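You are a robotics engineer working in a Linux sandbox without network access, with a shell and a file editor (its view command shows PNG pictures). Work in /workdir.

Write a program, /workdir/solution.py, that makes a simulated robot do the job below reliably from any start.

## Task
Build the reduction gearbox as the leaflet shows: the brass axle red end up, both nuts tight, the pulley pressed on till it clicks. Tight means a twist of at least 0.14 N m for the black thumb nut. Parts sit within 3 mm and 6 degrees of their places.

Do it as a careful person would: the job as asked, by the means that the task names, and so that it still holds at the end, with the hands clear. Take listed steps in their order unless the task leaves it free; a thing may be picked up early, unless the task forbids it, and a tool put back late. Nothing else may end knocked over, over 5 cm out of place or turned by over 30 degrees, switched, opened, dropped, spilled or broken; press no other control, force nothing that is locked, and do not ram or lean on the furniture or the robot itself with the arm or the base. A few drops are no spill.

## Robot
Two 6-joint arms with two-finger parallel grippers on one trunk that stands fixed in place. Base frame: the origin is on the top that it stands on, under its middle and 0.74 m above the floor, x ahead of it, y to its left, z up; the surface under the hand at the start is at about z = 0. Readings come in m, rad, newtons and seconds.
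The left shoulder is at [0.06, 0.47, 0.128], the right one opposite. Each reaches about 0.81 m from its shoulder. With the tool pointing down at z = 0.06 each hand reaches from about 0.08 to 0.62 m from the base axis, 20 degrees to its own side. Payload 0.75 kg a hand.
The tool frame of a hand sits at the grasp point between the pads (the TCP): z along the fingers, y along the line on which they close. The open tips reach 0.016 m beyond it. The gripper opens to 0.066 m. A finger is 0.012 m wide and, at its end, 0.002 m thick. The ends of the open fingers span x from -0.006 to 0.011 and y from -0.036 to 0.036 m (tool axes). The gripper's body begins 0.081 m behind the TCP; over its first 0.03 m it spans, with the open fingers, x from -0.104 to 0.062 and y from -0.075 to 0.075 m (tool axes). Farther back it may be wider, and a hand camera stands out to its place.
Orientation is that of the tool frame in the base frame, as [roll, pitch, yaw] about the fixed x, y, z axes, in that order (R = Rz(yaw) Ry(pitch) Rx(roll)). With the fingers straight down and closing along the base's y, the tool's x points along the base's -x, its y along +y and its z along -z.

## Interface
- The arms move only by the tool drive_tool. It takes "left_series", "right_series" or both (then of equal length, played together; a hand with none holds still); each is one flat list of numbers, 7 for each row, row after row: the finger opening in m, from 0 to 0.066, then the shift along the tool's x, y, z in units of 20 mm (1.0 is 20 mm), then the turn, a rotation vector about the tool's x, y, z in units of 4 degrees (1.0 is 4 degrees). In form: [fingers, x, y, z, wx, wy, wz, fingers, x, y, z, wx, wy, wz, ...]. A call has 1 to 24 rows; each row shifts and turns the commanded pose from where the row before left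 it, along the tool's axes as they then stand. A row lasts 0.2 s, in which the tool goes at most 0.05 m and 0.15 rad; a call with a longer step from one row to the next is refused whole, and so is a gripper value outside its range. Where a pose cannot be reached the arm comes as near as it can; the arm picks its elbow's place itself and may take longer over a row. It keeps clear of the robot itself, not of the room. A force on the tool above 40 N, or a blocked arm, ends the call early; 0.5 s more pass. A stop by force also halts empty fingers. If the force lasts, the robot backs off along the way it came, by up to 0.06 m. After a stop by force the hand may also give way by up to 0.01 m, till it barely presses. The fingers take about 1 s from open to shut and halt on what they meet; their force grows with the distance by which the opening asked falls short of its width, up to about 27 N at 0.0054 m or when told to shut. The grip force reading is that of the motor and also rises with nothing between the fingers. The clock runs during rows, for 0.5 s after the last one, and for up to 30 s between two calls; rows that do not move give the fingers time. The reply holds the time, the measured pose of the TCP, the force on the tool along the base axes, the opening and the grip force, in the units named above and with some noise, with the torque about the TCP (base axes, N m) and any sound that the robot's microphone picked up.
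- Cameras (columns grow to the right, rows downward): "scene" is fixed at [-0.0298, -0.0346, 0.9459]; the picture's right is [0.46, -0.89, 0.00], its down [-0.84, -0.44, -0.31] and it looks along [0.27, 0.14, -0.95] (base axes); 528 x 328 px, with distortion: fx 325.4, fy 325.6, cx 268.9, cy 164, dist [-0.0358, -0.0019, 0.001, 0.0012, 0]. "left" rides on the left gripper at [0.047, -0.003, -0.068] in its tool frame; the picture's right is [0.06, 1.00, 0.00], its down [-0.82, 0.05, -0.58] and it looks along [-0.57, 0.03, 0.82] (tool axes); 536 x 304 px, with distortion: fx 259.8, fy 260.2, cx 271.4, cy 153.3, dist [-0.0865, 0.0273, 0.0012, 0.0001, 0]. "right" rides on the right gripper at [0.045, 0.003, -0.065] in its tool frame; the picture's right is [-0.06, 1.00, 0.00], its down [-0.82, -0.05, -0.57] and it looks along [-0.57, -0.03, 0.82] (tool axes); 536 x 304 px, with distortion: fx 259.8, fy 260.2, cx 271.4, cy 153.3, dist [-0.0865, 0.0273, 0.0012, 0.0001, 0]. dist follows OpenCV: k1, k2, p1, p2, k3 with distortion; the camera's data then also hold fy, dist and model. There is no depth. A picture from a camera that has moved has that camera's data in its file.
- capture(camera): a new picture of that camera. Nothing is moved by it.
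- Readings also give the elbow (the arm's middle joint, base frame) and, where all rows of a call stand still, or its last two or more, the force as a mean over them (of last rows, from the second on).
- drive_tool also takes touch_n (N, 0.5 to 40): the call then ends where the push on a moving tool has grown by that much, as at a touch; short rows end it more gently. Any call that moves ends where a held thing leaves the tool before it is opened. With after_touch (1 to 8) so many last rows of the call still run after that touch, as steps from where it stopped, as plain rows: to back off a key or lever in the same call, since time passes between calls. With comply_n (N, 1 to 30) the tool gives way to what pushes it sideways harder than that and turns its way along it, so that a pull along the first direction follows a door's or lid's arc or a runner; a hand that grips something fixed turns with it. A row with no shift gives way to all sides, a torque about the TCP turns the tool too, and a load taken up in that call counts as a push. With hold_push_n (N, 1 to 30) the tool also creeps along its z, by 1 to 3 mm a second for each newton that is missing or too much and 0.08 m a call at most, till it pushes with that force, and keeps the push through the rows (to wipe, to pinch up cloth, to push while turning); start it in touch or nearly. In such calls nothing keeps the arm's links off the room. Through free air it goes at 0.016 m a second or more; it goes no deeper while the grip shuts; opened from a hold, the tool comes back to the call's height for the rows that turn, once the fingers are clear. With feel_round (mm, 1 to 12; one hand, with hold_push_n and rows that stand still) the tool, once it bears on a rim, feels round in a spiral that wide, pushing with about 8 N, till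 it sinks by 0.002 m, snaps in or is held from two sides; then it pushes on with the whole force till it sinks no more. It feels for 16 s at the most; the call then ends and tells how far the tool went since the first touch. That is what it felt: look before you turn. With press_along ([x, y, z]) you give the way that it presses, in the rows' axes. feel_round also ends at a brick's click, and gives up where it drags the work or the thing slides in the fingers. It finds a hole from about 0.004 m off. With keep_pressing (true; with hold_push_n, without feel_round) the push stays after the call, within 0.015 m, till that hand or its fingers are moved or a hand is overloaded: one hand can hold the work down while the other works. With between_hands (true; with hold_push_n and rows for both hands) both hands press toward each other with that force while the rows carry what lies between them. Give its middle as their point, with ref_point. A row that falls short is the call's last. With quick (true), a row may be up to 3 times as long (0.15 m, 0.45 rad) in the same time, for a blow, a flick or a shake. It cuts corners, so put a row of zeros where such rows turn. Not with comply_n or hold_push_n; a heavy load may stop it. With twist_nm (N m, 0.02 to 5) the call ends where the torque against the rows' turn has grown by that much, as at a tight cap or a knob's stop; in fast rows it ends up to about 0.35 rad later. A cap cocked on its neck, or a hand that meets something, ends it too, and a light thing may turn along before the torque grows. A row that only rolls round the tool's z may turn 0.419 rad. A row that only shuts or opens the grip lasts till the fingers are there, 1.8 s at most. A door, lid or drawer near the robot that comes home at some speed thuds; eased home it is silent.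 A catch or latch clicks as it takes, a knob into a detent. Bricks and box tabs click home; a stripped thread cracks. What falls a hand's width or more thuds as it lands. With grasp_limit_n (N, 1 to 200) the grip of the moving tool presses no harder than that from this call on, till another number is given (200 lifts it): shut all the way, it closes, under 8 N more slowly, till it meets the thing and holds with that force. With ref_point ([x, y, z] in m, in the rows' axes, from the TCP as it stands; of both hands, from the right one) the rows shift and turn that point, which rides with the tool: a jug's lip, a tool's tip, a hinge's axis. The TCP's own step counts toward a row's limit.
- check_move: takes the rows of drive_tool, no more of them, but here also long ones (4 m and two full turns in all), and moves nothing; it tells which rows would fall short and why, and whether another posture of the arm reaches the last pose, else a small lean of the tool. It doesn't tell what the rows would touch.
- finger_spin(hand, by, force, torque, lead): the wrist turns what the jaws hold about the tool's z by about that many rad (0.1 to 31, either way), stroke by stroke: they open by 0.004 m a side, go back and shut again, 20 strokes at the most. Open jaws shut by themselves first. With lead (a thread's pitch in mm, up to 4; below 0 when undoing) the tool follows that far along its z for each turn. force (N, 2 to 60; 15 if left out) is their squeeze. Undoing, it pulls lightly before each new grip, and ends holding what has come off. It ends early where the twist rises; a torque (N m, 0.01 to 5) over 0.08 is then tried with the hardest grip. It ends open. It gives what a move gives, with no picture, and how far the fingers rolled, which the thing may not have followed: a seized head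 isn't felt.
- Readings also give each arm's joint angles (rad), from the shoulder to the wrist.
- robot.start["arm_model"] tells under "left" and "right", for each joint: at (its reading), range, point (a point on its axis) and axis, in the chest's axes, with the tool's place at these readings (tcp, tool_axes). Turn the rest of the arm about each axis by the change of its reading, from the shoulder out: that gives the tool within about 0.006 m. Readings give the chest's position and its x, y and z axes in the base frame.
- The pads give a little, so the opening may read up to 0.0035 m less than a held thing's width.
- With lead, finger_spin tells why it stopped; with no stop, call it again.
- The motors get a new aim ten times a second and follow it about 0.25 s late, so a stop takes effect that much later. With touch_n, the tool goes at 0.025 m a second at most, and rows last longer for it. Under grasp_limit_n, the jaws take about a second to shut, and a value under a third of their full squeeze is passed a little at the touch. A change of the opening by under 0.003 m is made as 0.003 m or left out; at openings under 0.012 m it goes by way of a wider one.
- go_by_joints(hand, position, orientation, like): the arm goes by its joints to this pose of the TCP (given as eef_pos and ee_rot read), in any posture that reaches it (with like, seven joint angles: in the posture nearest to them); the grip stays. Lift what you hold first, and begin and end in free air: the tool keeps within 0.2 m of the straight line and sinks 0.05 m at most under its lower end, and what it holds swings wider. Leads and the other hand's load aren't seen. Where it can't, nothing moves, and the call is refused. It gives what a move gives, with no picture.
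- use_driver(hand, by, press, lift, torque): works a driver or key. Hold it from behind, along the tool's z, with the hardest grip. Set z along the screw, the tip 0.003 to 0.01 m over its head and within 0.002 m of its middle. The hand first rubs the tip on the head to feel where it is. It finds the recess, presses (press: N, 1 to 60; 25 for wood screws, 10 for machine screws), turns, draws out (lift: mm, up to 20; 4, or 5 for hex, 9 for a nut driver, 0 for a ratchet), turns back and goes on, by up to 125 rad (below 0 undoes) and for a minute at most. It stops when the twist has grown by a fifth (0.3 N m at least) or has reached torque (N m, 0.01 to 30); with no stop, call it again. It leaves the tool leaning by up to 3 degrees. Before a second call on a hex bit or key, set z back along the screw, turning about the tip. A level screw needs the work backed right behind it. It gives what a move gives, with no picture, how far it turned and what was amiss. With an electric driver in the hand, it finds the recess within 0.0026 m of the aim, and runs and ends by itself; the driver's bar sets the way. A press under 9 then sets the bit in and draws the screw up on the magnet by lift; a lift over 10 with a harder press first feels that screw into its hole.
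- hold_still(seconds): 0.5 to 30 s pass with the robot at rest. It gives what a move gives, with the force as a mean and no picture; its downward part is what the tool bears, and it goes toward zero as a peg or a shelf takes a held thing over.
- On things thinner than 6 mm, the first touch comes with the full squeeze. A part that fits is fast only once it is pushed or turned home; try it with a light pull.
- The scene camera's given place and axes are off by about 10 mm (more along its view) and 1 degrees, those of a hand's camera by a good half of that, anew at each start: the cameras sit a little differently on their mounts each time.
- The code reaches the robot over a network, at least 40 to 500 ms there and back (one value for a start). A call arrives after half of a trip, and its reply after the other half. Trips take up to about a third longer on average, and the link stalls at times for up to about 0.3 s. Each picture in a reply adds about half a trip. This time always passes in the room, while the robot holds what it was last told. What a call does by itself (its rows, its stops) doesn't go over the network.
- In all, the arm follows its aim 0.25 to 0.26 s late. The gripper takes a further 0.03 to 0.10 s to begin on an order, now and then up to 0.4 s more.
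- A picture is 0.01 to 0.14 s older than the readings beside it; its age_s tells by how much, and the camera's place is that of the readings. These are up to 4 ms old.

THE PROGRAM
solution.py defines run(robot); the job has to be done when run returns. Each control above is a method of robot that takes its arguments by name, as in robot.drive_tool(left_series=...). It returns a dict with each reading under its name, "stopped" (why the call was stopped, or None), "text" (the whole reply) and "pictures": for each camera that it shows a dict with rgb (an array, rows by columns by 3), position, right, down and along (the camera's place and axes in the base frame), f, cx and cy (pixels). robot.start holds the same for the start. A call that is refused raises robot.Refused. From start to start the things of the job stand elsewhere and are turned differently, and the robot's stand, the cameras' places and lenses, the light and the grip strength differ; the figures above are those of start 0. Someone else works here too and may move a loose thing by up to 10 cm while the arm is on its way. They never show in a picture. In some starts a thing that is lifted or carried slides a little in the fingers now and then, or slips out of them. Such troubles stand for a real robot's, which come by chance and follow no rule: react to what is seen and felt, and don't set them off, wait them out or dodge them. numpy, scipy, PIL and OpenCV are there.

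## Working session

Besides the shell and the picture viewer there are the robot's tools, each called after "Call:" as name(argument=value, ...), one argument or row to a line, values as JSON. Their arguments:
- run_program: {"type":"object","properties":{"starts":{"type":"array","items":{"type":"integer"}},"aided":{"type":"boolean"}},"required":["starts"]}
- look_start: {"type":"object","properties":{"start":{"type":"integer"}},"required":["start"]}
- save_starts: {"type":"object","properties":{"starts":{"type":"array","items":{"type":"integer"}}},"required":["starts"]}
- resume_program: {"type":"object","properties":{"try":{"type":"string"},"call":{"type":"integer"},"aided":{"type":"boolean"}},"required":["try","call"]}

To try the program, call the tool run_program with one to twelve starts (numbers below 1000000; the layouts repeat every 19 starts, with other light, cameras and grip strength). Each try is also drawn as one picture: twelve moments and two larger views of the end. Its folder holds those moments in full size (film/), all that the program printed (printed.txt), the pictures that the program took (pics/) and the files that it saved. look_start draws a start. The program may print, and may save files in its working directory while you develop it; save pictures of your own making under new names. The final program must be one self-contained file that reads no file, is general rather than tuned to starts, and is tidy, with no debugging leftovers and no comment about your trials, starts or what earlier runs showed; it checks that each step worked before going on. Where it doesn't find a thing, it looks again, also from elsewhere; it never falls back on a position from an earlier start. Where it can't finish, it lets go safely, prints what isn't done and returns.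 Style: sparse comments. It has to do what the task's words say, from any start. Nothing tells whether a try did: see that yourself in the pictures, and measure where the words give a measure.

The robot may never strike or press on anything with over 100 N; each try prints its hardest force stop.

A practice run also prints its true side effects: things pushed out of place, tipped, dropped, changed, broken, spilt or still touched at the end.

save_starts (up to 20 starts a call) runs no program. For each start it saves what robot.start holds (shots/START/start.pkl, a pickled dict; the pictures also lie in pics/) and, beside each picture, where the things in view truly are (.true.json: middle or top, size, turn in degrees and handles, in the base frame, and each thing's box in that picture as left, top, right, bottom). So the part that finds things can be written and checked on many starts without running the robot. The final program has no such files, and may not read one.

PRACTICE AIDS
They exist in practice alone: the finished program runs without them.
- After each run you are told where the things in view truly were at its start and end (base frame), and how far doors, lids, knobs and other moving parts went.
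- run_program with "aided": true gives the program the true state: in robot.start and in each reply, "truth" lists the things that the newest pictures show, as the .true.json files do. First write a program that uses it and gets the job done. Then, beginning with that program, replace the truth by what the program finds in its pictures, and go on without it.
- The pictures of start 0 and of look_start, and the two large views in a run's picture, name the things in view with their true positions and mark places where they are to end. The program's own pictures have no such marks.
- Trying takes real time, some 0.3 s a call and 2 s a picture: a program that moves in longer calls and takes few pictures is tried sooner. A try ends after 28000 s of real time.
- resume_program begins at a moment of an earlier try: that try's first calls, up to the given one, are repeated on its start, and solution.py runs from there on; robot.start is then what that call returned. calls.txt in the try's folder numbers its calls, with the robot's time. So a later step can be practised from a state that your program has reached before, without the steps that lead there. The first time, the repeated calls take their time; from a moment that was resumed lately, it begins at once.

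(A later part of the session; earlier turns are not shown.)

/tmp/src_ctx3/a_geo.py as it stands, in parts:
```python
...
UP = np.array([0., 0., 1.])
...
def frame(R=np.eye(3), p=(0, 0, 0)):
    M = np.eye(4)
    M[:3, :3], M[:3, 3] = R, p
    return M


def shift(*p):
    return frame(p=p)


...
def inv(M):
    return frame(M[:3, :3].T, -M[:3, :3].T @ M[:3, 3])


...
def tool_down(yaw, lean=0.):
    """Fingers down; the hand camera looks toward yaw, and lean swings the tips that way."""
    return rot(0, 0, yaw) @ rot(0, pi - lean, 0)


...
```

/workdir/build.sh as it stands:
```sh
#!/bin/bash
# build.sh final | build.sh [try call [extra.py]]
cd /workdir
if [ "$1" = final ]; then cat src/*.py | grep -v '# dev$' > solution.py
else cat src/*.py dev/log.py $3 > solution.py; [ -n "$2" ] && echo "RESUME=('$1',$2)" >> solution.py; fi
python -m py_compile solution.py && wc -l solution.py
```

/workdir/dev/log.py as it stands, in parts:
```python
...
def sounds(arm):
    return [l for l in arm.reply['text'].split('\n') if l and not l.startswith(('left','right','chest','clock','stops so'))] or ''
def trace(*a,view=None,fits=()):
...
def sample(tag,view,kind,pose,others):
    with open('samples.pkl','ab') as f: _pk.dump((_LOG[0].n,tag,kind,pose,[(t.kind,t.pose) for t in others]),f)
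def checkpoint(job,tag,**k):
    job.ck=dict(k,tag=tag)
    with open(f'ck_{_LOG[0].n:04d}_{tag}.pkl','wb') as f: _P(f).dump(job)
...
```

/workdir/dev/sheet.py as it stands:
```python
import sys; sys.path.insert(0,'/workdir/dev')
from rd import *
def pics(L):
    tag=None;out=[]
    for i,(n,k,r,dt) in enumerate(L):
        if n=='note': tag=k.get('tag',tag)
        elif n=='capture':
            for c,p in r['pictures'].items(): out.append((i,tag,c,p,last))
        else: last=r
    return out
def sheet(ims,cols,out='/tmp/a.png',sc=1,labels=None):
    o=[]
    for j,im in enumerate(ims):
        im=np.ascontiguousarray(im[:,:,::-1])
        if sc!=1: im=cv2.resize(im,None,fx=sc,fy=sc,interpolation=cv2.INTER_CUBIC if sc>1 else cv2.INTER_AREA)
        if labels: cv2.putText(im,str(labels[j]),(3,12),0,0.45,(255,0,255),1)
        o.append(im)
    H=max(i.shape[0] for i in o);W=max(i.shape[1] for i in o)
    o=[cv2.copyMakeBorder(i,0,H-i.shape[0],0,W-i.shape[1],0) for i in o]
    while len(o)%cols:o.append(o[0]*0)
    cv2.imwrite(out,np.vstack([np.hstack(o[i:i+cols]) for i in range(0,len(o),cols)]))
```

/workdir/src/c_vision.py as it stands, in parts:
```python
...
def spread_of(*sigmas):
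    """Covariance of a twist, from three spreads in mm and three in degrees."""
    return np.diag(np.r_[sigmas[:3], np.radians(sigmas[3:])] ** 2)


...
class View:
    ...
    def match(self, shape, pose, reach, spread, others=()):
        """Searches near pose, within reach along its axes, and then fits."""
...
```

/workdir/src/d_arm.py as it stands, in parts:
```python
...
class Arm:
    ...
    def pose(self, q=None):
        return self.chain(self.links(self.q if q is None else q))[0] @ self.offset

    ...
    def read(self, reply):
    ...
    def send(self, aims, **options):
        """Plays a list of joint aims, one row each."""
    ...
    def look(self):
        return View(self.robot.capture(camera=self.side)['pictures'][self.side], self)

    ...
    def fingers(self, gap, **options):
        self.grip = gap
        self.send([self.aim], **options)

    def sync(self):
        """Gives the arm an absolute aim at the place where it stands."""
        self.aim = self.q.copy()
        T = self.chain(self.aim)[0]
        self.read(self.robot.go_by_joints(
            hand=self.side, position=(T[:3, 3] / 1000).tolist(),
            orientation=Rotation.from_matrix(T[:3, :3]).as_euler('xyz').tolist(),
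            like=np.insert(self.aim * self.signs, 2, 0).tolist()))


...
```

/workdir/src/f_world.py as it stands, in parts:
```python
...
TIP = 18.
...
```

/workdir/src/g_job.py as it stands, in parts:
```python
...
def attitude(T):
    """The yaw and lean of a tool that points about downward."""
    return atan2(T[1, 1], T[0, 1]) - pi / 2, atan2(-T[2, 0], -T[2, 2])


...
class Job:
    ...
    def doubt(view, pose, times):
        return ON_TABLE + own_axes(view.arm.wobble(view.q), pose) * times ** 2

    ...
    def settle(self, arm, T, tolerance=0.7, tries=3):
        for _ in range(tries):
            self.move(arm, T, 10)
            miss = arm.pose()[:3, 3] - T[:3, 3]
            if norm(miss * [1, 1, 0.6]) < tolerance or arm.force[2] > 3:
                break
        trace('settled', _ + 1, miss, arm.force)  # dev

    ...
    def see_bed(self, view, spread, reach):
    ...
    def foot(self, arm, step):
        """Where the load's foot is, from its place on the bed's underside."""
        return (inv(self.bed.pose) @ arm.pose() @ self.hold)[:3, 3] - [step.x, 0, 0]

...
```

```bash
cd /workdir && cat dev/log.py dev/env.py dev/vs.py dev/refine.py && ls runs && cat runs/021_start3/printed.txt | cut -c1-200 | head -120
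```

```text
import pickle as _pk, time as _tm, os as _os
np.set_printoptions(suppress=True,linewidth=250,precision=1)
_LOG=[None,0]
def sounds(arm):
    return [l for l in arm.reply['text'].split('\n') if l and not l.startswith(('left','right','chest','clock','stops so'))] or ''
def trace(*a,view=None,fits=()):
    tag=f'[{_LOG[0].n}]' if _LOG[0] else ''
    print(tag,*[f'{x:.2f}' if isinstance(x,(float,np.floating)) else x for x in a],flush=True)
    if view is not None and _LOG[0]:
        im=cv2.resize(view.rgb,None,fx=2,fy=2,interpolation=cv2.INTER_CUBIC) if getattr(view,'im',None) is None else view.im
        for shape,pose,others in fits:
            e=view.outline(shape,pose,others)[0]
            for u in view.project(apply(inv(view.camera)@pose,e[:,:3])): cv2.circle(im,(int((u[0]+.5)*2),int((u[1]+.5)*2)),1,(255,0,255),-1)
        view.im=im; cv2.imwrite(f'v{_LOG[0].n:04d}.jpg',im[:,:,::-1])
class Logged:
    def __init__(self, robot):
        self._r=robot; self.start=robot.start; self.Refused=robot.Refused; self.last_truth=[]
        self._f=open('log.pkl','wb'); self.n=0; self.t0=_tm.time(); _LOG[0]=self
        self._put('start',{},robot.start,0)
    def _put(self,name,k,r,dt):
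        q=dict(r)
        if q.get('pictures'):
            self.last_truth=q.get('truth') or []
            q['pictures']={c:dict(p,rgb=None,png=cv2.imencode('.png',p['rgb'])[1].tobytes()) for c,p in q['pictures'].items()}
        _pk.dump((name,k,q,dt),self._f); self._f.flush()
    def __getattr__(self,name):
        def call(**k):
            if _tm.time()-self.t0>LIMIT: raise SystemExit('dev time limit')
            t=_tm.time(); r=getattr(self._r,name)(**k); self.n+=1
            self._put(name,k,r,_tm.time()-t); return r
        return call

_NAMES={'gearbox bed':'bed','pinion motor':'motor','short steel axle':'steel axle','long output axle':'brass axle','white nylon gear':'white gear','yellow nylon gear':'yellow gear','green nylon gear':'green gear','black thumb nut':'thumb nut','output pulley':'pulley'}
def true_of(kind,pose):
    c=[t for t in _LOG[0].last_truth if _NAMES.get(t['name'],t['name'])==kind]
    if not c: return None
    t=min(c,key=lambda t:norm(np.array(t['centre'][:2])*1000-pose[:2,3]))
    return f"{[round(1000*v) for v in t['centre'][:2]]} foot {t['foot_top_z'][0]*1000:.0f} tilt {t['tilt']}"
class _P(_pk.Pickler):
    def persistent_id(s,o):
        if isinstance(o,Logged): return ('robot',)
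        if isinstance(o,type) and globals().get(o.__name__) is o and o.__module__==__name__: return ('cls',o.__name__)
        if isinstance(o,Shape):
            for k,v in SHAPES.items():
                if v is o: return ('shape',k)
            for k,v in globals().items():
                if v is o: return ('cls',k)
class _U(_pk.Unpickler):
    def persistent_load(s,p): return _LOG[0] if p[0]=='robot' else SHAPES[p[1]] if p[0]=='shape' else globals()[p[1]]
def sample(tag,view,kind,pose,others):
    with open('samples.pkl','ab') as f: _pk.dump((_LOG[0].n,tag,kind,pose,[(t.kind,t.pose) for t in others]),f)
def checkpoint(job,tag,**k):
    job.ck=dict(k,tag=tag)
    with open(f'ck_{_LOG[0].n:04d}_{tag}.pkl','wb') as f: _P(f).dump(job)
LIMIT,RESUME=1500,None
def run(robot):
    robot=Logged(robot)
    if RESUME:
        import glob
        robot.n=RESUME[1]
        job=_U(open(sorted(glob.glob(f'/workdir/runs/{RESUME[0]}/ck_{RESUME[1]:04d}_*.pkl'))[-1],'rb')).load()
    else:
        job=Job(robot); job.survey()
    try: main(job)
    except Trouble as e: trace('TROUBLE',e)
def main(job):
    k=dict(getattr(job,'ck',{}));tag=k.pop('tag',None)
    if RESUME and tag=='over': job.finish(**k)
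    for step in STEPS[len(job.placed):]: job.do(step)
import sys,glob,os; sys.path.insert(0,'/workdir/dev')
from sheet import *
for _f in sorted(glob.glob('/workdir/src/*.py')): exec(compile(open(_f).read(),_f,'exec'))
np.set_printoptions(suppress=True,linewidth=200,precision=2)
class FakeRobot:
    def __init__(s,st): s.start=st
def setup(L):
    R=FakeRobot(L[0][2]); arms={s:Arm(R,s) for s in('left','right')}
    for s,a in arms.items():
        a.mount=View(R.start['pictures'][s],a).fit_mount()[0]
    return R,arms
def views(L,arms,tags=None):
    o={}
    for i,tag,c,p,last in pics(L):
        if c in arms and (tags is None or tag in tags):
            arms[c].read(last); o[i]=View(p,arms[c]); o[i].tag=tag; o[i].idx=i
    return o
NAMES={'gearbox bed':'bed','pinion motor':'motor','short steel axle':'steel axle','long output axle':'brass axle','white nylon gear':'white gear','yellow nylon gear':'yellow gear','green nylon gear':'green gear','black thumb nut':'thumb nut','output pulley':'pulley'}
def truth(L):
    o=[]
    for e in L:
        for t in e[2].get('truth') or []:
            k=NAMES.get(t['name'],t['name'])
            if k in SHAPES and not any(u.kind==k and norm(u.pose[:2,3]-np.array(t['centre'][:2])*1000)<5 for u in o):
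                o.append(Thing(k,flat(t['centre'][0]*1000,t['centre'][1]*1000,radians(t['yaw']),t['foot_top_z'][0]*1000)))
    b=[u for u in o if u.kind=='brass axle']
    if b: o.append(Thing('rack',flat(b[0].pose[0,3],b[0].pose[1,3]+38,-pi/2)))
    return o
def overlay(v,items,sc=2,mask=True,crop=None):
    im=cv2.resize(v.rgb,None,fx=sc,fy=sc,interpolation=cv2.INTER_CUBIC)
    if mask:
        for c in cv2.findContours(v.free.copy(),cv2.RETR_LIST,cv2.CHAIN_APPROX_NONE)[0]: cv2.polylines(im,[((c+.5)*sc).astype(np.int32)],True,(0,255,0),1)
    for shape,pose,others in items:
        e=v.outline(shape,pose,others)[0]
        for u in v.project(apply(inv(v.camera)@pose,e[:,:3])): cv2.circle(im,(int((u[0]+.5)*sc),int((u[1]+.5)*sc)),1,(255,0,255),-1)
    if crop is not None:
        u=(v.project(apply(inv(v.camera),crop[0]))*sc).astype(int);w=crop[1]
        im=cv2.copyMakeBorder(im,w,w,w,w,0);u=u.clip(0,np.array(im.shape[1::-1])-2*w);im=im[u[1]:u[1]+2*w,u[0]:u[0]+2*w]
    return im
def sight_truth(V,T,reach,minsup=0.55,kinds=None):
    S=[]
    for v in V.values():
        v.prepare()
        for t in T:
            if t.kind in('steel axle','brass axle') or (kinds and t.kind not in kinds): continue
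            d=norm(t.pose[:3,3]-v.eye);oth=[u for u in T if u is not t and norm(u.pose[:3,3]-t.pose[:3,3])<150]
            if d>420 or v.outline(t.shape,t.pose,oth)[1]<(0.9 if t.shape.round else 0.45): continue
            p=t.pose
            if reach>8: p=v.search(t.shape,p,(reach,reach,0),2,oth,np.radians([-4,0,4]))
            turns=np.arange(6)/6*2*pi/t.shape.teeth[0] if t.shape.teeth else (0,)
            p=v.search(t.shape,p,(4,4,0),0.6,oth,turns)
            A=adjoint(inv(p)@v.camera)
            sp=A@(spread_of(8,8,8,3,3,3) if reach>8 else spread_of(1.5,1.5,1.5,.4,.4,.4))@A.T+spread_of(3,3,.1,.1,.1,3)
            f=v.fit(t.shape,p,sp,oth,reaches=(8,6,4,3,2,1.5) if reach>8 else (3,2,1.5))
            if f.support>minsup: S.append((v,t,f))
    return S
def calib_truth(run,tags=None):
    L=load(run);R,arms=setup(L);V=views(L,arms,tags);T=truth(L)
    for t in T: t.true=t.pose.copy()
    S=sight_truth(V,T,36,0.6,('bed','bridge plate'));calibrate(S)
    S=sight_truth(V,T,12,0.55);calibrate(S)
    S=sight_truth(V,T,4,0.45);w=calibrate(S)
    for v in V.values(): v.prepare();v.wob=w.get(v,np.zeros(6))
    return L,arms,V,T,S
def cached(r):
    import pickle
    c,T=pickle.load(open('/workdir/dev/cal.pkl','rb'))[r];L=load(r);R=FakeRobot(L[0][2]);arms={s:Arm(R,s) for s in c}
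    for s,a in arms.items(): a.errors,a.offset,a.mount=c[s]
    return L,arms,views(L,arms),[Thing(*t) for t in T]
def trace(*a,**k): pass
def checkpoint(*a,**k): pass
def sample(*a): pass
def true_of(*a): pass
def sounds(*a): pass
import pickle as _pk
def loadjob(run,call=None):
    class _U(_pk.Unpickler):
        def persistent_load(s,p): return None if p[0]=='robot' else SHAPES[p[1]] if p[0]=='shape' else globals()[p[1]]
    fs=sorted(glob.glob(f'/workdir/runs/{run}*/ck_{"*" if call is None else "%04d"%call}_*.pkl'))
    return _U(open(fs[0],'rb')).load()
def jobviews(run):
    job=loadjob(run);L=load(run.rstrip('/')+'/');return job,L,views(L,{a.side:a for a in job.arms})
def tr(L,i,kind):
    return [(np.array(t['centre'])*1000,t['foot_top_z'][0]*1000,t['tilt']) for t in L[i][2].get('truth') or [] if NAMES.get(t['name'],t['name'])==kind]
import sys,cv2,numpy as np,glob
run=glob.glob(f'/workdir/runs/{sys.argv[1]}*')[0]
args=[a for a in sys.argv[2:] if not a.startswith('-')]
full='-f' in sys.argv; gain=1.6 if '-b' in sys.argv else 1
ims=[]
for a in args:
    im=cv2.imread(f'{run}/v{int(a):04d}.jpg'); im=cv2.resize(im,None,fx=.65,fy=.65,interpolation=cv2.INTER_AREA) if full else im[:460,300:800]
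    im=np.ascontiguousarray(np.clip(im*float(gain),0,255).astype(np.uint8)); cv2.putText(im,a,(3,14),0,.5,(0,255,255),1); ims.append(im)
n=2 if full else 3
n=min(n,len(ims))
while len(ims)%n: ims.append(ims[0]*0)
cv2.imwrite('/tmp/a.png',np.vstack([np.hstack(ims[i:i+n]) for i in range(0,len(ims),n)]))
# exec after env.py. refine(make, p0, free, obs): obs = [(view, pose, spread, others)]
def refine(make,p0,free,obs,rounds=4,sig=1.0,verbose=True):
    p=dict(p0); poses=[o[1] for o in obs]
    for it in range(rounds):
        S=make(**p); n=len(free); H=np.eye(n)/sig**2; g=np.array([p[k]-p0[k] for k in free])/sig**2; sups=[]
        Sd=[make(**dict(p,**{k:p[k]+1e-4})) for k in free]
        for j,(v,pose0,sp,oth) in enumerate(obs):
            f=v.fit(S,pose0,sp,oth,poses[j]); poses[j]=f.pose; sups.append(f.support)
            if f.support<0.4: continue
            eye=apply(inv(f.pose),v.eye)
            def alle(s):
                h=s.hides; s.hides=lambda pts,e,slack=0.3: np.zeros(len(pts),bool); e=s.edges(eye); del s.hides; return e
            E=alle(S); keep=~S.hides(E[:,:3],eye)&v.shows(apply(f.pose,E[:,:3]),oth)
            try: D=np.stack([(alle(s)-E)[keep,:3]/1e-4 for s in Sd],1)
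            except ValueError: continue
            E=E[keep]; rel=f.relative
            found,nor,w,br=v.nearest_edges(E,rel,1.5)
            P=apply(rel,E[:,:3]); miss=((v.project(P)-found)*nor).sum(1)
            gain=nor*v.focal/P[:,2:]; gain=np.c_[gain,-(gain*P[:,:2]).sum(1)/P[:,2]]@rel[:3,:3]
            J=np.c_[gain,np.cross(E[:,:3],gain),br,np.einsum('nkd,nd->nk',D,gain)]
            t=w/(1+(miss/0.5)**2)/0.4**2*min(1,60/len(E))
            A=J.T@(J*t[:,None]); b=J.T@(t*miss)
            Pr=np.zeros((7,7));Pr[:6,:6]=np.linalg.inv(sp);Pr[6,6]=25
            A[:7,:7]+=Pr; b[:7]+=Pr@np.r_[untwist(inv(pose0)@f.pose),0]
            K=A[7:,:7]@np.linalg.inv(A[:7,:7]); H+=A[7:,7:]-K@A[:7,7:]; g+=b[7:]-K@b[:7]
        d=-np.linalg.solve(H,g)
        for k,x in zip(free,d): p[k]+=x
        if verbose: print(it,'support %.3f'%np.mean(sups),'n',sum(s>0.4 for s in sups),'max step %.2f'%abs(d).max())
    sd=np.sqrt(np.diag(np.linalg.inv(H)))
    print({k:f'{p[k]:.2f}±{s:.2f}' for k,s in zip(free,sd)})
    return p,poses
002_start0
003_start0
004_start1
005_start1
006_start1
007_start1
008_start0
008_start2
009_start1
009_start12
009_start17
009_start4
009_start6
009_start8
010_start6
011_start6
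012_start6
013_start6
014_start6
015_start6
016_start6
017_start6
018_start6
019_start6
020_start6
021_start3
{'stopped': None, 'left hand would fall short': "row 18, 19, 20, 21, 22, 23, 24 (row 18: the arm would meet the robot's body; short by 0.004 m and 0.0 rad; no clear posture reaches the last pose from 
-180 left hand would fall short: row 18, 19, 20, 21, 22, 23, 24 (row 18: the arm would meet the robot's body; short by 0.004 m and 0.0 rad; no clear posture reaches the last pose from here; it does wi
-165 left hand would fall short: row 19, 20, 21, 22, 23, 24 (row 19: the arm would meet the robot's body; short by 0.005 m and 0.0 rad; no clear posture reaches the last pose from here; it does with t
-150 every row is in reach
-135 every row is in reach
-120 left hand would fall short: row 24 (row 24: the arm would meet the robot's body; short by 0.004 m and 0.0 rad; no clear posture reaches the last pose from here; it does with the tool turned by [0
-105 left hand would fall short: row 23, 24 (row 23: the arm would meet the robot's body; short by 0.005 m and 0.0 rad; no clear posture reaches the last pose from here; it does with the tool turned b
-90 left hand would fall short: row 23, 24 (row 23: the arm would meet the robot's body; short by 0.004 m and 0.0 rad; no clear posture reaches the last pose from here; it does with the tool turned by
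-75 left hand would fall short: row 23, 24 (row 23: the arm would meet the robot's body; short by 0.005 m and 0.0 rad; no clear posture reaches the last pose from here; it does with the tool turned by
-60 left hand would fall short: row 24 (row 24: the arm would meet the robot's body; short by 0.007 m and 0.0 rad; no clear posture reaches the last pose from here; it does with the tool turned by [-0
-45 every row is in reach
-30 every row is in reach
-15 every row is in reach
{'stopped': None, 'every row is in reach': '', 'truth': [{'name': 'gearbox bed', 'centre': [0.175, 0.011, 0.041], 'size': [0.196, 0.064, 0.081], 'yaw': 17.0, 'tilt': 0, 'foot_top_z': [0.0, 0.081]}, {'
0 every row is in reach
15 every row is in reach
30 every row is in reach
45 every row is in reach
60 left hand would fall short: row 24 (row 24: the arm would meet the robot's body; short by 0.007 m and 0.0 rad; no clear posture reaches the last pose from here; it does with the tool turned by [-0.
75 left hand would fall short: row 23, 24 (row 23: the arm would meet the robot's body; short by 0.005 m and 0.0 rad; no clear posture reaches the last pose from here; it does with the tool turned by 
90 left hand would fall short: row 19, 20, 21, 22, 23, 24 (row 19: joint 6 at its end (1 is at the shoulder); short by 0.007 m and 0.017 rad; no clear posture reaches the last pose from here; it does 
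105 left hand would fall short: row 3, 4, 5, 6, 7, 8, 9, 10, 11, 12, 13, 14, 15, 16, 17, 18, 19, 20, 21, 22, 23, 24 (row 3: joint 6 at its end (1 is at the shoulder); short by 0.057 m and 0.017 rad; n
120 left hand would fall short: row 1, 2, 3, 4, 5, 6, 7, 8, 9, 10, 11, 12, 13, 14, 15, 16, 17, 18, 19, 20, 21, 22, 23, 24 (row 1: joint 6 at its end (1 is at the shoulder); short by 0.036 m and 0.227 
135 left hand would fall short: row 1, 2, 3, 4, 5, 6, 7, 8, 9, 10, 11, 12, 13, 14, 15, 16, 17, 18, 19, 20, 21, 22, 23, 24 (row 1: joint 6 at its end (1 is at the shoulder); short by 0.066 m and 0.436 
150 left hand would fall short: row 1, 2, 3, 4, 5, 6, 7, 8, 9, 10, 11, 12, 13, 14, 15, 16, 17, 18, 19, 20, 21, 22, 23, 24 (row 1: joint 6 at its end (1 is at the shoulder); short by 0.091 m and 0.646 
165 left hand would fall short: row 1, 2, 3, 4, 5, 6, 7, 8, 9, 10, 11, 12, 13, 14, 15, 16, 17, 18, 19, 20, 21, 22, 23, 24 (row 1: joint 6 at its end (1 is at the shoulder); short by 0.113 m and 0.89 r
```

```bash
cd /workdir && tail -30 solution.py; ls runs/020_start6 runs/019_start6 | head -80; cat runs/020_start6/printed.txt | cut -c1-260 | tail -40
```

```text
    with open(f'ck_{_LOG[0].n:04d}_{tag}.pkl','wb') as f: _P(f).dump(job)
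LIMIT,RESUME=1500,None
def run(robot):
    robot=Logged(robot)
    if RESUME:
        import glob
        robot.n=RESUME[1]
        job=_U(open(sorted(glob.glob(f'/workdir/runs/{RESUME[0]}/ck_{RESUME[1]:04d}_*.pkl'))[-1],'rb')).load()
    else:
        job=Job(robot); job.survey()
    try: main(job)
    except Trouble as e: trace('TROUBLE',e)
def main(job):
    k=dict(getattr(job,'ck',{}));tag=k.pop('tag',None)
    if RESUME and tag=='over': job.finish(**k)
    for step in STEPS[len(job.placed):]: job.do(step)
def run(robot):
    arm=Arm(robot,'left')
    T0=arm.chain(arm.q)[0]
    def rows(poses,gap):
        s=[];last=T0
        for T in poses:
            st=untwist(inv(last)@T);s+=[gap/1000,*(st[:3]/20),*(st[3:]/radians(4))];last=T
        return [float(v) for v in s]
    for yaw in range(-180,180,15):
        R=tool_down(radians(yaw))
        poses=[frame(R,(230,0,200)),frame(R,(230,0,95))]+[frame(R,(x,0,95)) for x in range(165,55,-5)]
        r=robot.check_move(left_series=rows(poses,33))
        if yaw in(-180,0): print({k:v for k,v in r.items() if k!='text'})
        print(yaw,r['text'][:330].replace('\n',' / '))
runs/019_start6:
calls.txt
ck_0143_entered.pkl
ck_0146_down.pkl
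ck_0150_step.pkl
ck_0171_over.pkl
ck_0182_entered.pkl
ck_0185_down.pkl
ck_0189_step.pkl
ck_0210_over.pkl
ck_0221_entered.pkl
ck_0224_down.pkl
ck_0228_step.pkl
ck_0248_over.pkl
ck_0254_entered.pkl
ck_0265_down.pkl
ck_0269_step.pkl
ck_0288_over.pkl
ck_0294_entered.pkl
ck_0303_down.pkl
ck_0307_step.pkl
ck_0326_over.pkl
ck_0330_entered.pkl
ck_0339_down.pkl
ck_0343_step.pkl
ck_0364_over.pkl
ck_0369_entered.pkl
ck_0376_down.pkl
ck_0380_step.pkl
ck_0401_over.pkl
ck_0406_entered.pkl
ck_0414_down.pkl
ck_0418_step.pkl
ck_0441_over.pkl
ck_0447_entered.pkl
ck_0452_down.pkl
ck_0456_step.pkl
ck_0477_over.pkl
ck_0501_entered.pkl
ck_0503_down.pkl
film
film.png
log.pkl
pics
printed.txt
samples.pkl
solution.py
v0137.jpg
v0146.jpg
v0150.jpg
v0153.jpg
v0156.jpg
v0158.jpg
v0160.jpg
v0163.jpg
v0167.jpg
v0169.jpg
v0171.jpg
v0177.jpg
v0185.jpg
v0189.jpg
v0192.jpg
v0195.jpg
v0197.jpg
v0199.jpg
v0202.jpg
v0206.jpg
v0208.jpg
v0210.jpg
v0215.jpg
v0224.jpg
v0228.jpg
v0231.jpg
v0234.jpg
v0236.jpg
v0238.jpg
v0241.jpg
v0244.jpg
v0246.jpg
v0248.jpg
[504] start [-0.3 -1.4 78.4] [-0.3  1.4 -1. ] [-1.3  0.3  1.6  0.   1.3 -0.2]
[505] spin 738.50 [ 2.  -1.1 73.4] [ 0.3 -1.8 -0.5] [-71.9  18.8  90.8   0.5  70.8 -10.8] 33.80 None ['fingers rolled: 3.142', 'strokes: 3']
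[506] true [{'name': 'black thumb nut', 'centre': [0.199, 0.058, 0.085], 'size': [0.022, 0.022, 0.012], 'yaw': -109.0, 'tilt': 0, 'foot_top_z': [0.079, 0.091]}] [159, 132] foot 0 tilt 0
clock: 738.5
left_eef_pos: [0.197, 0.0576, 0.0925]
left_ee_rot: [3.133, -0.004, 2.073]
left_wrist_force: [0.2, -0.9, -0.5]
left_mean force: [0.3, -1.81, -0.49]
left_moment: [0.06, 0.0, -0.01]
left_finger_gap: 0.0338
left_grip_force: 0.1
left_joint angles: [1.255, 0.328, 0.0, 1.585, -0.009, 1.236, 0.188]
left_elbow: [0.1081, 0.3251, 0.3931]
right_eef_pos: [0.2734, -0.4765, 0.2192]
right_ee_rot: [-3.1, 0.019, 3.102]
right_wrist_force: [0.0, 0.1, 0.8]
right_mean force: [-0.03, -0.15, 0.05]
right_moment: [0.02, -0.01, -0.02]
right_finger_gap: 0.0659
right_grip_force: 0.2
right_joint angles: [0.009, -0.494, 0.0, 2.072, -0.042, 1.548, 0.049]
right_elbow: [-0.0301, -0.471, 0.42]
chest position: [0.0001, 0.0001, 0.128]
chest axes: [[1.0, 0.0, 0.0], [0.0, 1.0, 0.0], [0.0, 0.0, 1.0]]
fingers rolled: 3.142
strokes: 3
[507] spin 782.80 [ 2.  -4.9 73.4] [ 0.2 -0.4 -1.3] [-71.4  18.6  91.1   0.3  70.4  79.5] 65.90 None ['fingers rolled: 6.283', 'strokes: 3']
[508] true [{'name': 'black thumb nut', 'centre': [0.199, 0.058, 0.084], 'size': [0.022, 0.022, 0.012], 'yaw': -108.0, 'tilt': 0, 'foot_top_z': [0.078, 0.09]}] [159, 132] foot 0 tilt 0
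[509] spin 811.90 [ 0.3 -3.3 73.7] [ 0.4 -0.4  0.4] [-71.7  18.7  90.9   0.5  70.2  78. ] 33.10 None ['fingers rolled: 6.283', 'strokes: 3']
[510] true [{'name': 'black thumb nut', 'centre': [0.199, 0.058, 0.083], 'size': [0.022, 0.022, 0.012], 'yaw': -111.0, 'tilt': 0, 'foot_top_z': [0.077, 0.089]}] [159, 132] foot 0 tilt 0
[511] spin 839.30 [-1.6 -1.9 72.1] [ 0.5 -0.9  0.7] [-71.9  18.8  91.    0.7  69.4  76.1] 33.10 None ['fingers rolled: 6.283', 'strokes: 3']
[512] true [{'name': 'black thumb nut', 'centre': [0.199, 0.058, 0.082], 'size': [0.022, 0.022, 0.012], 'yaw': -111.0, 'tilt': 0, 'foot_top_z': [0.076, 0.088]}] [159, 132] foot 0 tilt 0
[513] spin 890.70 [ 0.9  1.9 76. ] [ 0.6 -1.1  0.5] [-72.5  18.3  91.    0.8  70.   78.3] 65.90 None ['fingers rolled: 6.283', 'strokes: 3']
[514] true [{'name': 'black thumb nut', 'centre': [0.199, 0.058, 0.081], 'size': [0.022, 0.022, 0.012], 'yaw': -115.0, 'tilt': 0, 'foot_top_z': [0.075, 0.087]}] [159, 132] foot 0 tilt 0
[515] spin 931.40 [-1.5  0.1 72.6] [ 0.7 -2.   0. ] [-72.1  18.5  91.5   0.9  68.9 -11.6] 54.00 None ['fingers rolled: 6.283', 'strokes: 3']
[516] true [{'name': 'black thumb nut', 'centre': [0.199, 0.058, 0.08], 'size': [0.022, 0.022, 0.012], 'yaw': -116.0, 'tilt': 0, 'foot_top_z': [0.074, 0.086]}] [159, 132] foot 0 tilt 0
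[517] spin 958.10 [ 0.  -1.7 72.4] [ 0.5 -1.2  0.6] [-71.7  17.7  92.7   0.3  67.7   1. ] 33.80 the twist at the wrist rose to the torque asked for ['fingers rolled: 3.351', 'strokes: 4', 'stopped: the twist at the wrist rose to the torque asked for']
[518] true [{'name': 'black thumb nut', 'centre': [0.199, 0.058, 0.079], 'size': [0.022, 0.022, 0.012], 'yaw': 68.0, 'tilt': 0, 'foot_top_z': [0.073, 0.085]}] [159, 132] foot 0 tilt 0
```

```bash
cd /workdir && ls runs/021_start3 runs/021_start3/film | head -30; ls shots | head -30; ls runs/019_start6/film
```

```text
runs/021_start3:
calls.txt
film
film.png
pics
printed.txt
solution.py

runs/021_start3/film:
00_0s.png
01_0s.png
02_0s.png
03_0s.png
04_0s.png
05_0s.png
06_5s.png
07_5s.png
08_5s.png
09_5s.png
10_5s.png
11_5s.png
0
1
10
11
12
13
14
15
16
17
18
2
3
4
5
6
7
8
9
00_0s.png
01_22s.png
02_55s.png
03_97s.png
04_128s.png
05_185s.png
06_231s.png
07_323s.png
08_399s.png
09_495s.png
10_683s.png
11_721s.png
```

View /workdir/runs/019_start6/film.png

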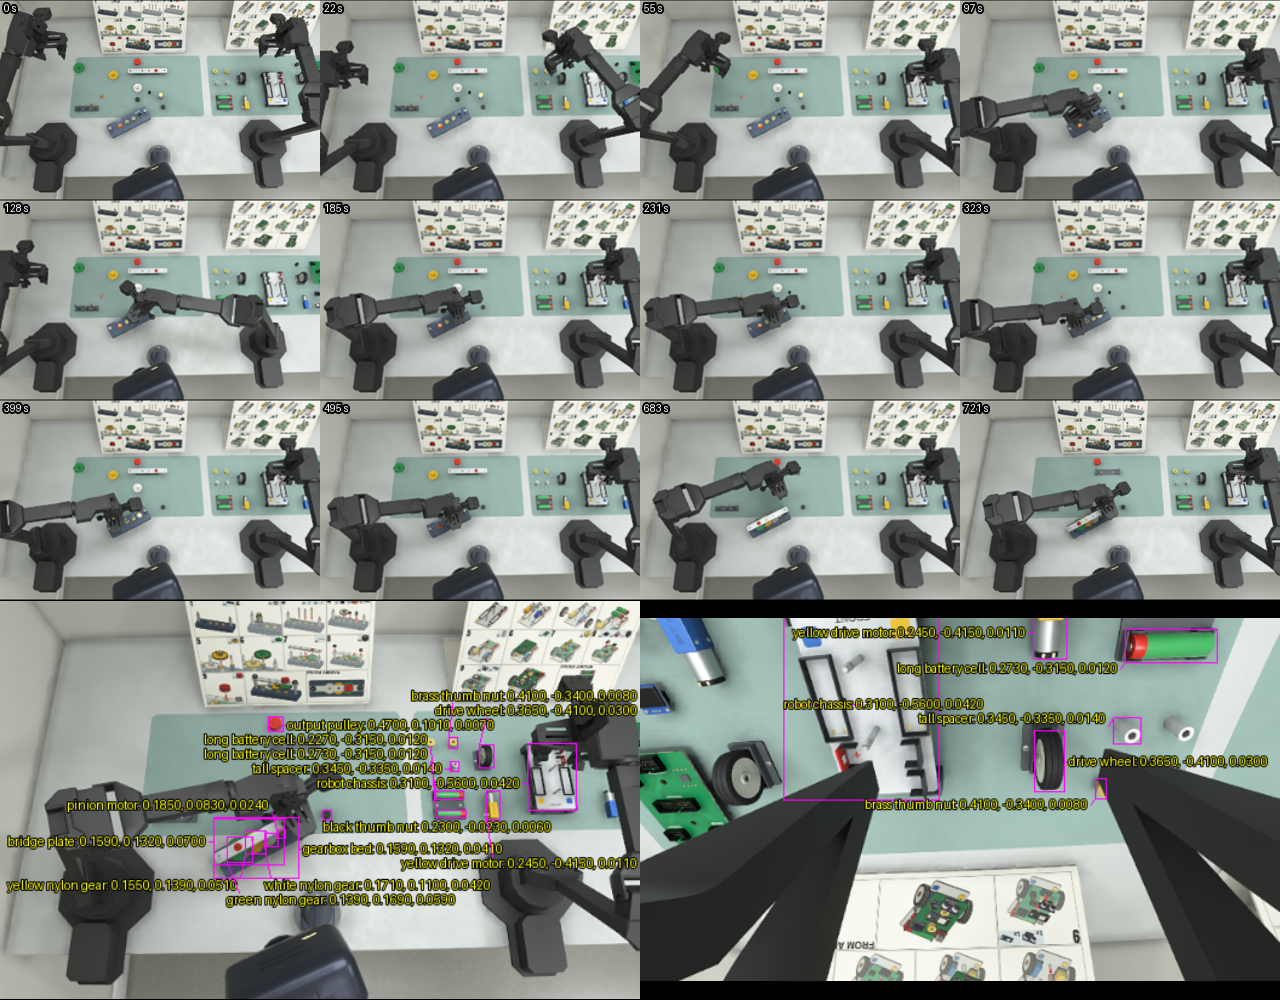

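```bash
cd /workdir && grep -n "" runs/019_start6/printed.txt | tail -62 | cut -c1-220; python dev/vs.py 019 471 477 483 503 -f
```

```text
251:[437] held 23.60 0.79 0.55 moved [-0.5  0.1  0.2] up [ 7.7 -0.3] est [156.5 136.3 131. ] true [159, 136] foot 130 tilt 0
252:[437] bed 0.68 0.03 [-0.4 -0.   0.  -0.   0.   0. ] at [157.  132.5   0. ] true [160, 133] foot 0 tilt 0
253:[439] held 23.60 0.79 0.55 moved [-0.4  0.1 -0. ] up [ 7.5 -0.3] est [157.7 135.1 101.7] true [160, 135] foot 100 tilt 1
254:[439] bed 0.91 0.05 [ 0.1 -0.   0.8  0.   0.  -0. ] at [157.  132.6   0.8] true [160, 133] foot 0 tilt 0
255:[441] held 23.60 0.82 0.55 moved [-0.4  0.1  0.1] up [ 7.6 -0.2] est [157.  134.3  92.6] true [160, 134] foot 91 tilt 0
256:[441] bed 0.92 0.05 [ 0.2  0.1  0.   0.  -0.   0. ] at [156.8 132.7   0.9] true [160, 133] foot 0 tilt 0
257:[442] hover [0. 0.] [ 0.9 -0.7  1.6]
258:[443] hover [0. 0.] [ 1.  -0.6  1.9]
259:[444] hover [0. 0.] [-0.7 -0.2  4. ]
260:[445]   down 0.00 [-0.3  0.2 -0.6] [ 0.4  0.4 -1.3] 
261:[446]   down -2.50 [-1.5  0.3 -1.2] [ 0.1 -0.5 -0.9] 
262:[447]   down -5.00 [-1.4  0.2 -6. ] [ 0.4 -0.2 -1.5] 
263:[448] lower 10.34 [-0.3 -0.2 12.7] [ 0.2  1.5 -1. ] 
264:[449] lower 5.34 [ 0.1 -0.   4.1] [ 0.1  1.5 -0.4] 
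265:[450] lower 0.34 [-0.1 -0.   1.1] [0.  2.8 0.4] 
266:[451] lower -2.00 [-0.1 -0.   1.1] [-0.8  2.1  4.7] 
267:[452] held 23.60 0.74 0.55 moved [-0.2  0.1 -0.4] up [ 7.4 -0.2] est [156.8 132.2  69.1] true [160, 132] foot 67 tilt 0
268:[456] bed 0.79 0.15 [-0.2 -0.1 -0.5  0.1  0.1 -0. ] at [157.  132.7   0.4] true [160, 133] foot 0 tilt 0
269:[456] truth [160, 132] foot 67 tilt 0
270:[456] === plan Step(kind='thumb nut', x=-84.0, seat=72.7, mouth=81) 1.22 left [-1.1  0.4  1.7  0.   1.   0. ] [-1.3  0.3  1.6  0.   1.2 -0.2]
271:[458] sees thumb nut 0.78 1.00 [ 0.1 -0.1  0.   0.1 -0.1  0.3] in tool [  0.5   0.8 127.9]
272:[460] settled 1 [-0.4 -0.7  1.5] [-0.3  0.8 -0.5]
273:[461] sees thumb nut 0.84 1.00 [-0.4 -0.4  0.1 -0.1  0.1  0. ] in tool [ 0.9  0.6 41.5]
274:[462] settled 1 [-1.   0.4  0.3] [0.2 1.5 0.1]
275:[463] sees thumb nut 0.75 1.00 [ 0.  -0.   0.3 -0.1 -0.   0.1] in tool [-0.5  1.  25.8]
276:[466] settled 3 [-1.5  0.6 -0.6] [-0.7  1.7 -0.8]
277:[467] sees thumb nut 0.67 1.00 [ 0.1 -0.   0.6 -0.1 -0.  -0. ] in tool [-0.8  1.3 19.6]
278:[468] shut 20.50 24.70 [-1.   1.5 -0.2]
279:[470] held 20.50 0.79 0.65 moved [ 0.2  0.  -0.1] up [ 0.4 -0.1] est [266.6  94.6  32.2] true [270, 95] foot 31 tilt 0
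280:[473] held 20.50 0.84 0.65 moved [ 0.3  0.  -0.2] up [ 0.1 -0. ] est [195.   56.7 124.9] true [198, 57] foot 124 tilt 1
281:[473] bed 0.62 0.08 [-0.3  0.1  0.1 -0.4 -0.1  0.1] at [157.1 132.4   0.1] true [160, 133] foot 0 tilt 0
282:[475] held 20.50 0.87 0.65 moved [ 0.3  0.  -0.3] up [-0.3 -0. ] est [195.6  55.1  96.2] true [198, 55] foot 95 tilt 0
283:[475] bed 0.62 0.06 [ 0.3  0.2  1.  -0.3  0.   0.1] at [156.7 132.5   1.1] true [160, 133] foot 0 tilt 0
284:[477] held 20.30 0.75 0.65 moved [ 0.3  0.1 -0.3] up [-0.  0.] est [194.1  54.5  87.9] true [197, 54] foot 87 tilt 1
285:[477] bed 0.77 0.04 [ 0.4 -0.2  0.1 -0.1 -0.1  0. ] at [156.7 133.    1.2] true [160, 133] foot 0 tilt 0
286:[478] hover [0. 0.] [ 0.7 -0.5  2.5]
287:[479] hover [0. 0.] [1.4 0.5 2.2]
288:[480] hover [0. 0.] [ 0.3 -0.6  2.4]
289:[481]   down 0.00 [ 0.3  1.7 -0. ] [ 0.1  0.4 -0.4] 
290:[482]   down -2.50 [-0.5  1.4 -0.1] [-0.2  1.1 -0.3] 
291:[483] held 20.30 0.76 0.65 moved [ 0.4 -0.  -0.3] up [0.4 0. ] est [193.7  54.8  82.3] true [196, 55] foot 81 tilt 1
292:[484] hover [0. 0.] [1.5 0.2 2.9]
293:[485] hover [0. 0.] [ 0.  -0.7  2.7]
294:[486] hover [0. 0.] [-0.3 -0.2  3.1]
295:[487]   down 0.00 [-1.3 -0.3  2.1] [-0.1  0.  -0.7] 
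296:[488]   down -2.50 [-1.7 -0.  -0.3] [ 1.8 -2.   2.8] 
297:[489]   down -5.00 [-1.7 -0.  -0.5] [-0.6  0.1 -0.6] 
298:[490] held 20.50 0.74 0.67 moved [ 0.4 -0.1 -0.3] up [ 0.2 -0. ] est [195.1  55.7  81.6] true [198, 56] foot 80 tilt 2
299:[491] hover [0.2 0. ] [-1.5  2.4  5.3]
300:[492] hover [0.2 0. ] [ 1.3 -1.1  2.6]
301:[493] hover [0.2 0. ] [-0.6 -0.3  3.1]
302:[494]   down 0.00 [ 0.5 -1.3  0.9] [ 0.3 -0.4 -0.6] 
303:[495]   down -2.50 [-0.3 -1.3 -1.9] [ 0.9 -1.8  0.3] 
304:[496]   down -5.00 [-0.3 -1.2 -2. ] [-0.7  0.9  4.2] 
305:[497] held 20.70 0.78 0.68 moved [0.6 0.1 0. ] up [0.9 0.1] est [195.4  57.4  79.7] true [198, 58] foot 79 tilt 0
306:[498] hover [0. 0.] [-0.3  0.3  3. ]
307:[499]   down 0.00 [-0.4  0.6  0.3] [ 0.2 -0.9  0.1] 
308:[500]   down -2.50 [-0.5 -1.7 -2.5] [ 0.9 -0.2 -1. ] 
309:[501]   down -5.00 [-0.5 -1.7 -2.5] [ 0.2 -1.1  2.9] 
310:[502] lower 0.79 [-0.6 -1.7  5.8] [-0.5  0.8  4.8] 
311:[503] held 21.10 0.70 0.67 moved [ 0.9 -0.2  0.1] up [ 1.2 -0.1] est [195.8  57.5  79.6] true [199, 58] foot 79 tilt 0
312:[503] TROUBLE not down[ WARN:0@0.007] global loadsave.cpp:275 findDecoder imread_('/workdir/runs/019_start6/v0471.jpg'): can't open/read file: check file path/integrity
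Traceback (most recent call last):
  File "/workdir/dev/vs.py", line 7, in <module>
    im=cv2.imread(f'{run}/v{int(a):04d}.jpg'); im=cv2.resize(im,None,fx=.65,fy=.65,interpolation=cv2.INTER_AREA) if full else im[:460,300:800]
                                                  ~~~~~~~~~~^^^^^^^^^^^^^^^^^^^^^^^^^^^^^^^^^^^^^^^^^^^^^^^^^^^^
cv2.error: OpenCV(4.12.0) /io/opencv/modules/imgproc/src/resize.cpp:4208: error: (-215:Assertion failed) !ssize.empty() in function 'resize'
```

```bash
cd /workdir && python dev/vs.py 019 473 477 483 503 -f -b
```

```text
(no output)
```

View /tmp/a.png

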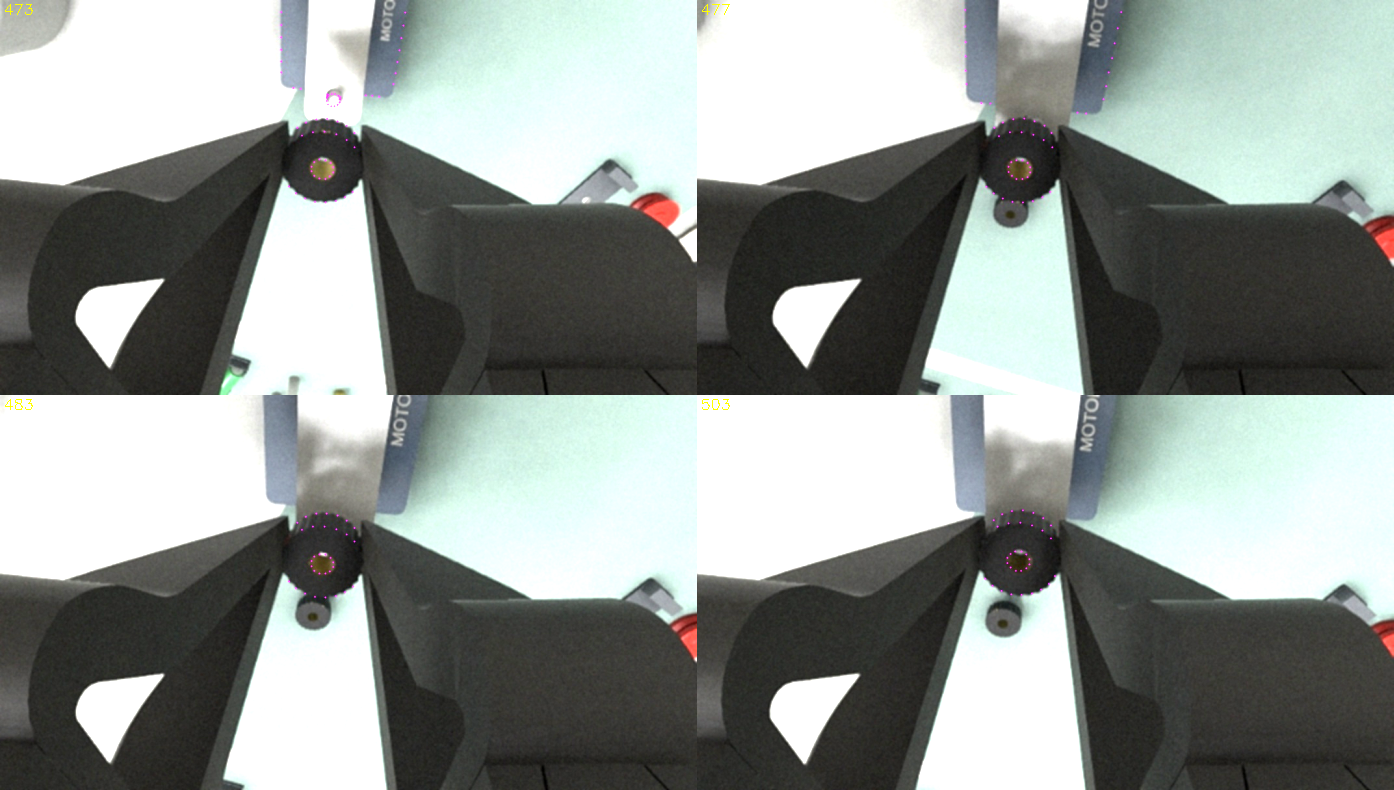

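```bash
cd /workdir && python - <<'E'
import re
p='src/d_arm.py';s=open(p).read()
s=s.replace('''    def sync(self):''','''    def roll(self, angle, pace=0.4, **options):
        """Turns the last joint alone, by pace in each row."""
        n = int(abs(angle) / pace) + 1
        return self.send([self.aim + np.eye(6)[5] * angle * (i + 1) / n for i in range(n)], **options)

    def sync(self):''')
open(p,'w').write(s)
E
cat > /tmp/x1.py <<'E'
def main(job):
    k=job.ck; arm,step,T=k['arm'],k['step'],k['T']
    nut=job.load
    def st(tag):
        trace(tag, arm.reply['clock'], job.foot(arm,step), arm.force, np.array(arm.reply[arm.side+'_moment'])*100, 'q6 %.2f aim %.2f'%(arm.q[5],arm.aim[5]), arm.gap, arm.reply[arm.side+'_grip_force'], sounds(arm))
    def see():
        view=arm.look()
        fit=view.match(nut.shape, nut.pose, (3,3,0), spread_of(2,2,1,.5,.5,5))
        job.see_bed(view, job.doubt(view, job.bed.pose, 2), 2)
        trace('nut',fit.support,'in tool',(inv(view.tool)@fit.pose)[:3,3],'on bed',(inv(job.bed.pose)@fit.pose)[:3,3],[ (t['name'][:7],t['centre'],t['yaw']) for t in job.robot.last_truth if t['name'] in('gearbox bed','black thumb nut')],view=view,fits=[(nut.shape,fit.pose,[])])
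        sample('screw',view,nut.kind,fit.pose,[])
        nut.pose=fit.pose
    st('start')
    turned=0
    for i in range(9):
        a=arm.q[5]
        ok=arm.roll(2.9-arm.q[5], 0.4 if turned<28 else 0.15, twist_nm=0.08); turned+=arm.q[5]-a; st('rolled %.1f'%turned)
        arm.fingers(31); st('open')
        if not ok and turned>25: break
        arm.roll(-2.9-arm.q[5]); st('back')
        nut.pose=job.bed.pose@shift(step.x,0,79-turned/2/pi)
        see()
        G=frame(tool_down(attitude(arm.pose())[0]),nut.pose[:3,3]*[1,1,0]+UP*(79-turned/2/pi+5+TIP))
        if norm(G[:3,3]-arm.pose()[:3,3])>1.2: job.settle(arm,G,1.2); st('centred')
        arm.fingers(0,grasp_limit_n=8); st('shut')
    arm.roll(-0.5-arm.q[5]);st('back');see()
    checkpoint(job,'run_down',arm=arm,step=step,T=T)
    arm.fingers(0,grasp_limit_n=200); st('shut hard')
    for i in range(8):
        arm.roll(0.04); st('twist')
    see()
E
./build.sh 019_start6 503 /tmp/x1.py
```

```text
1401 solution.py
```

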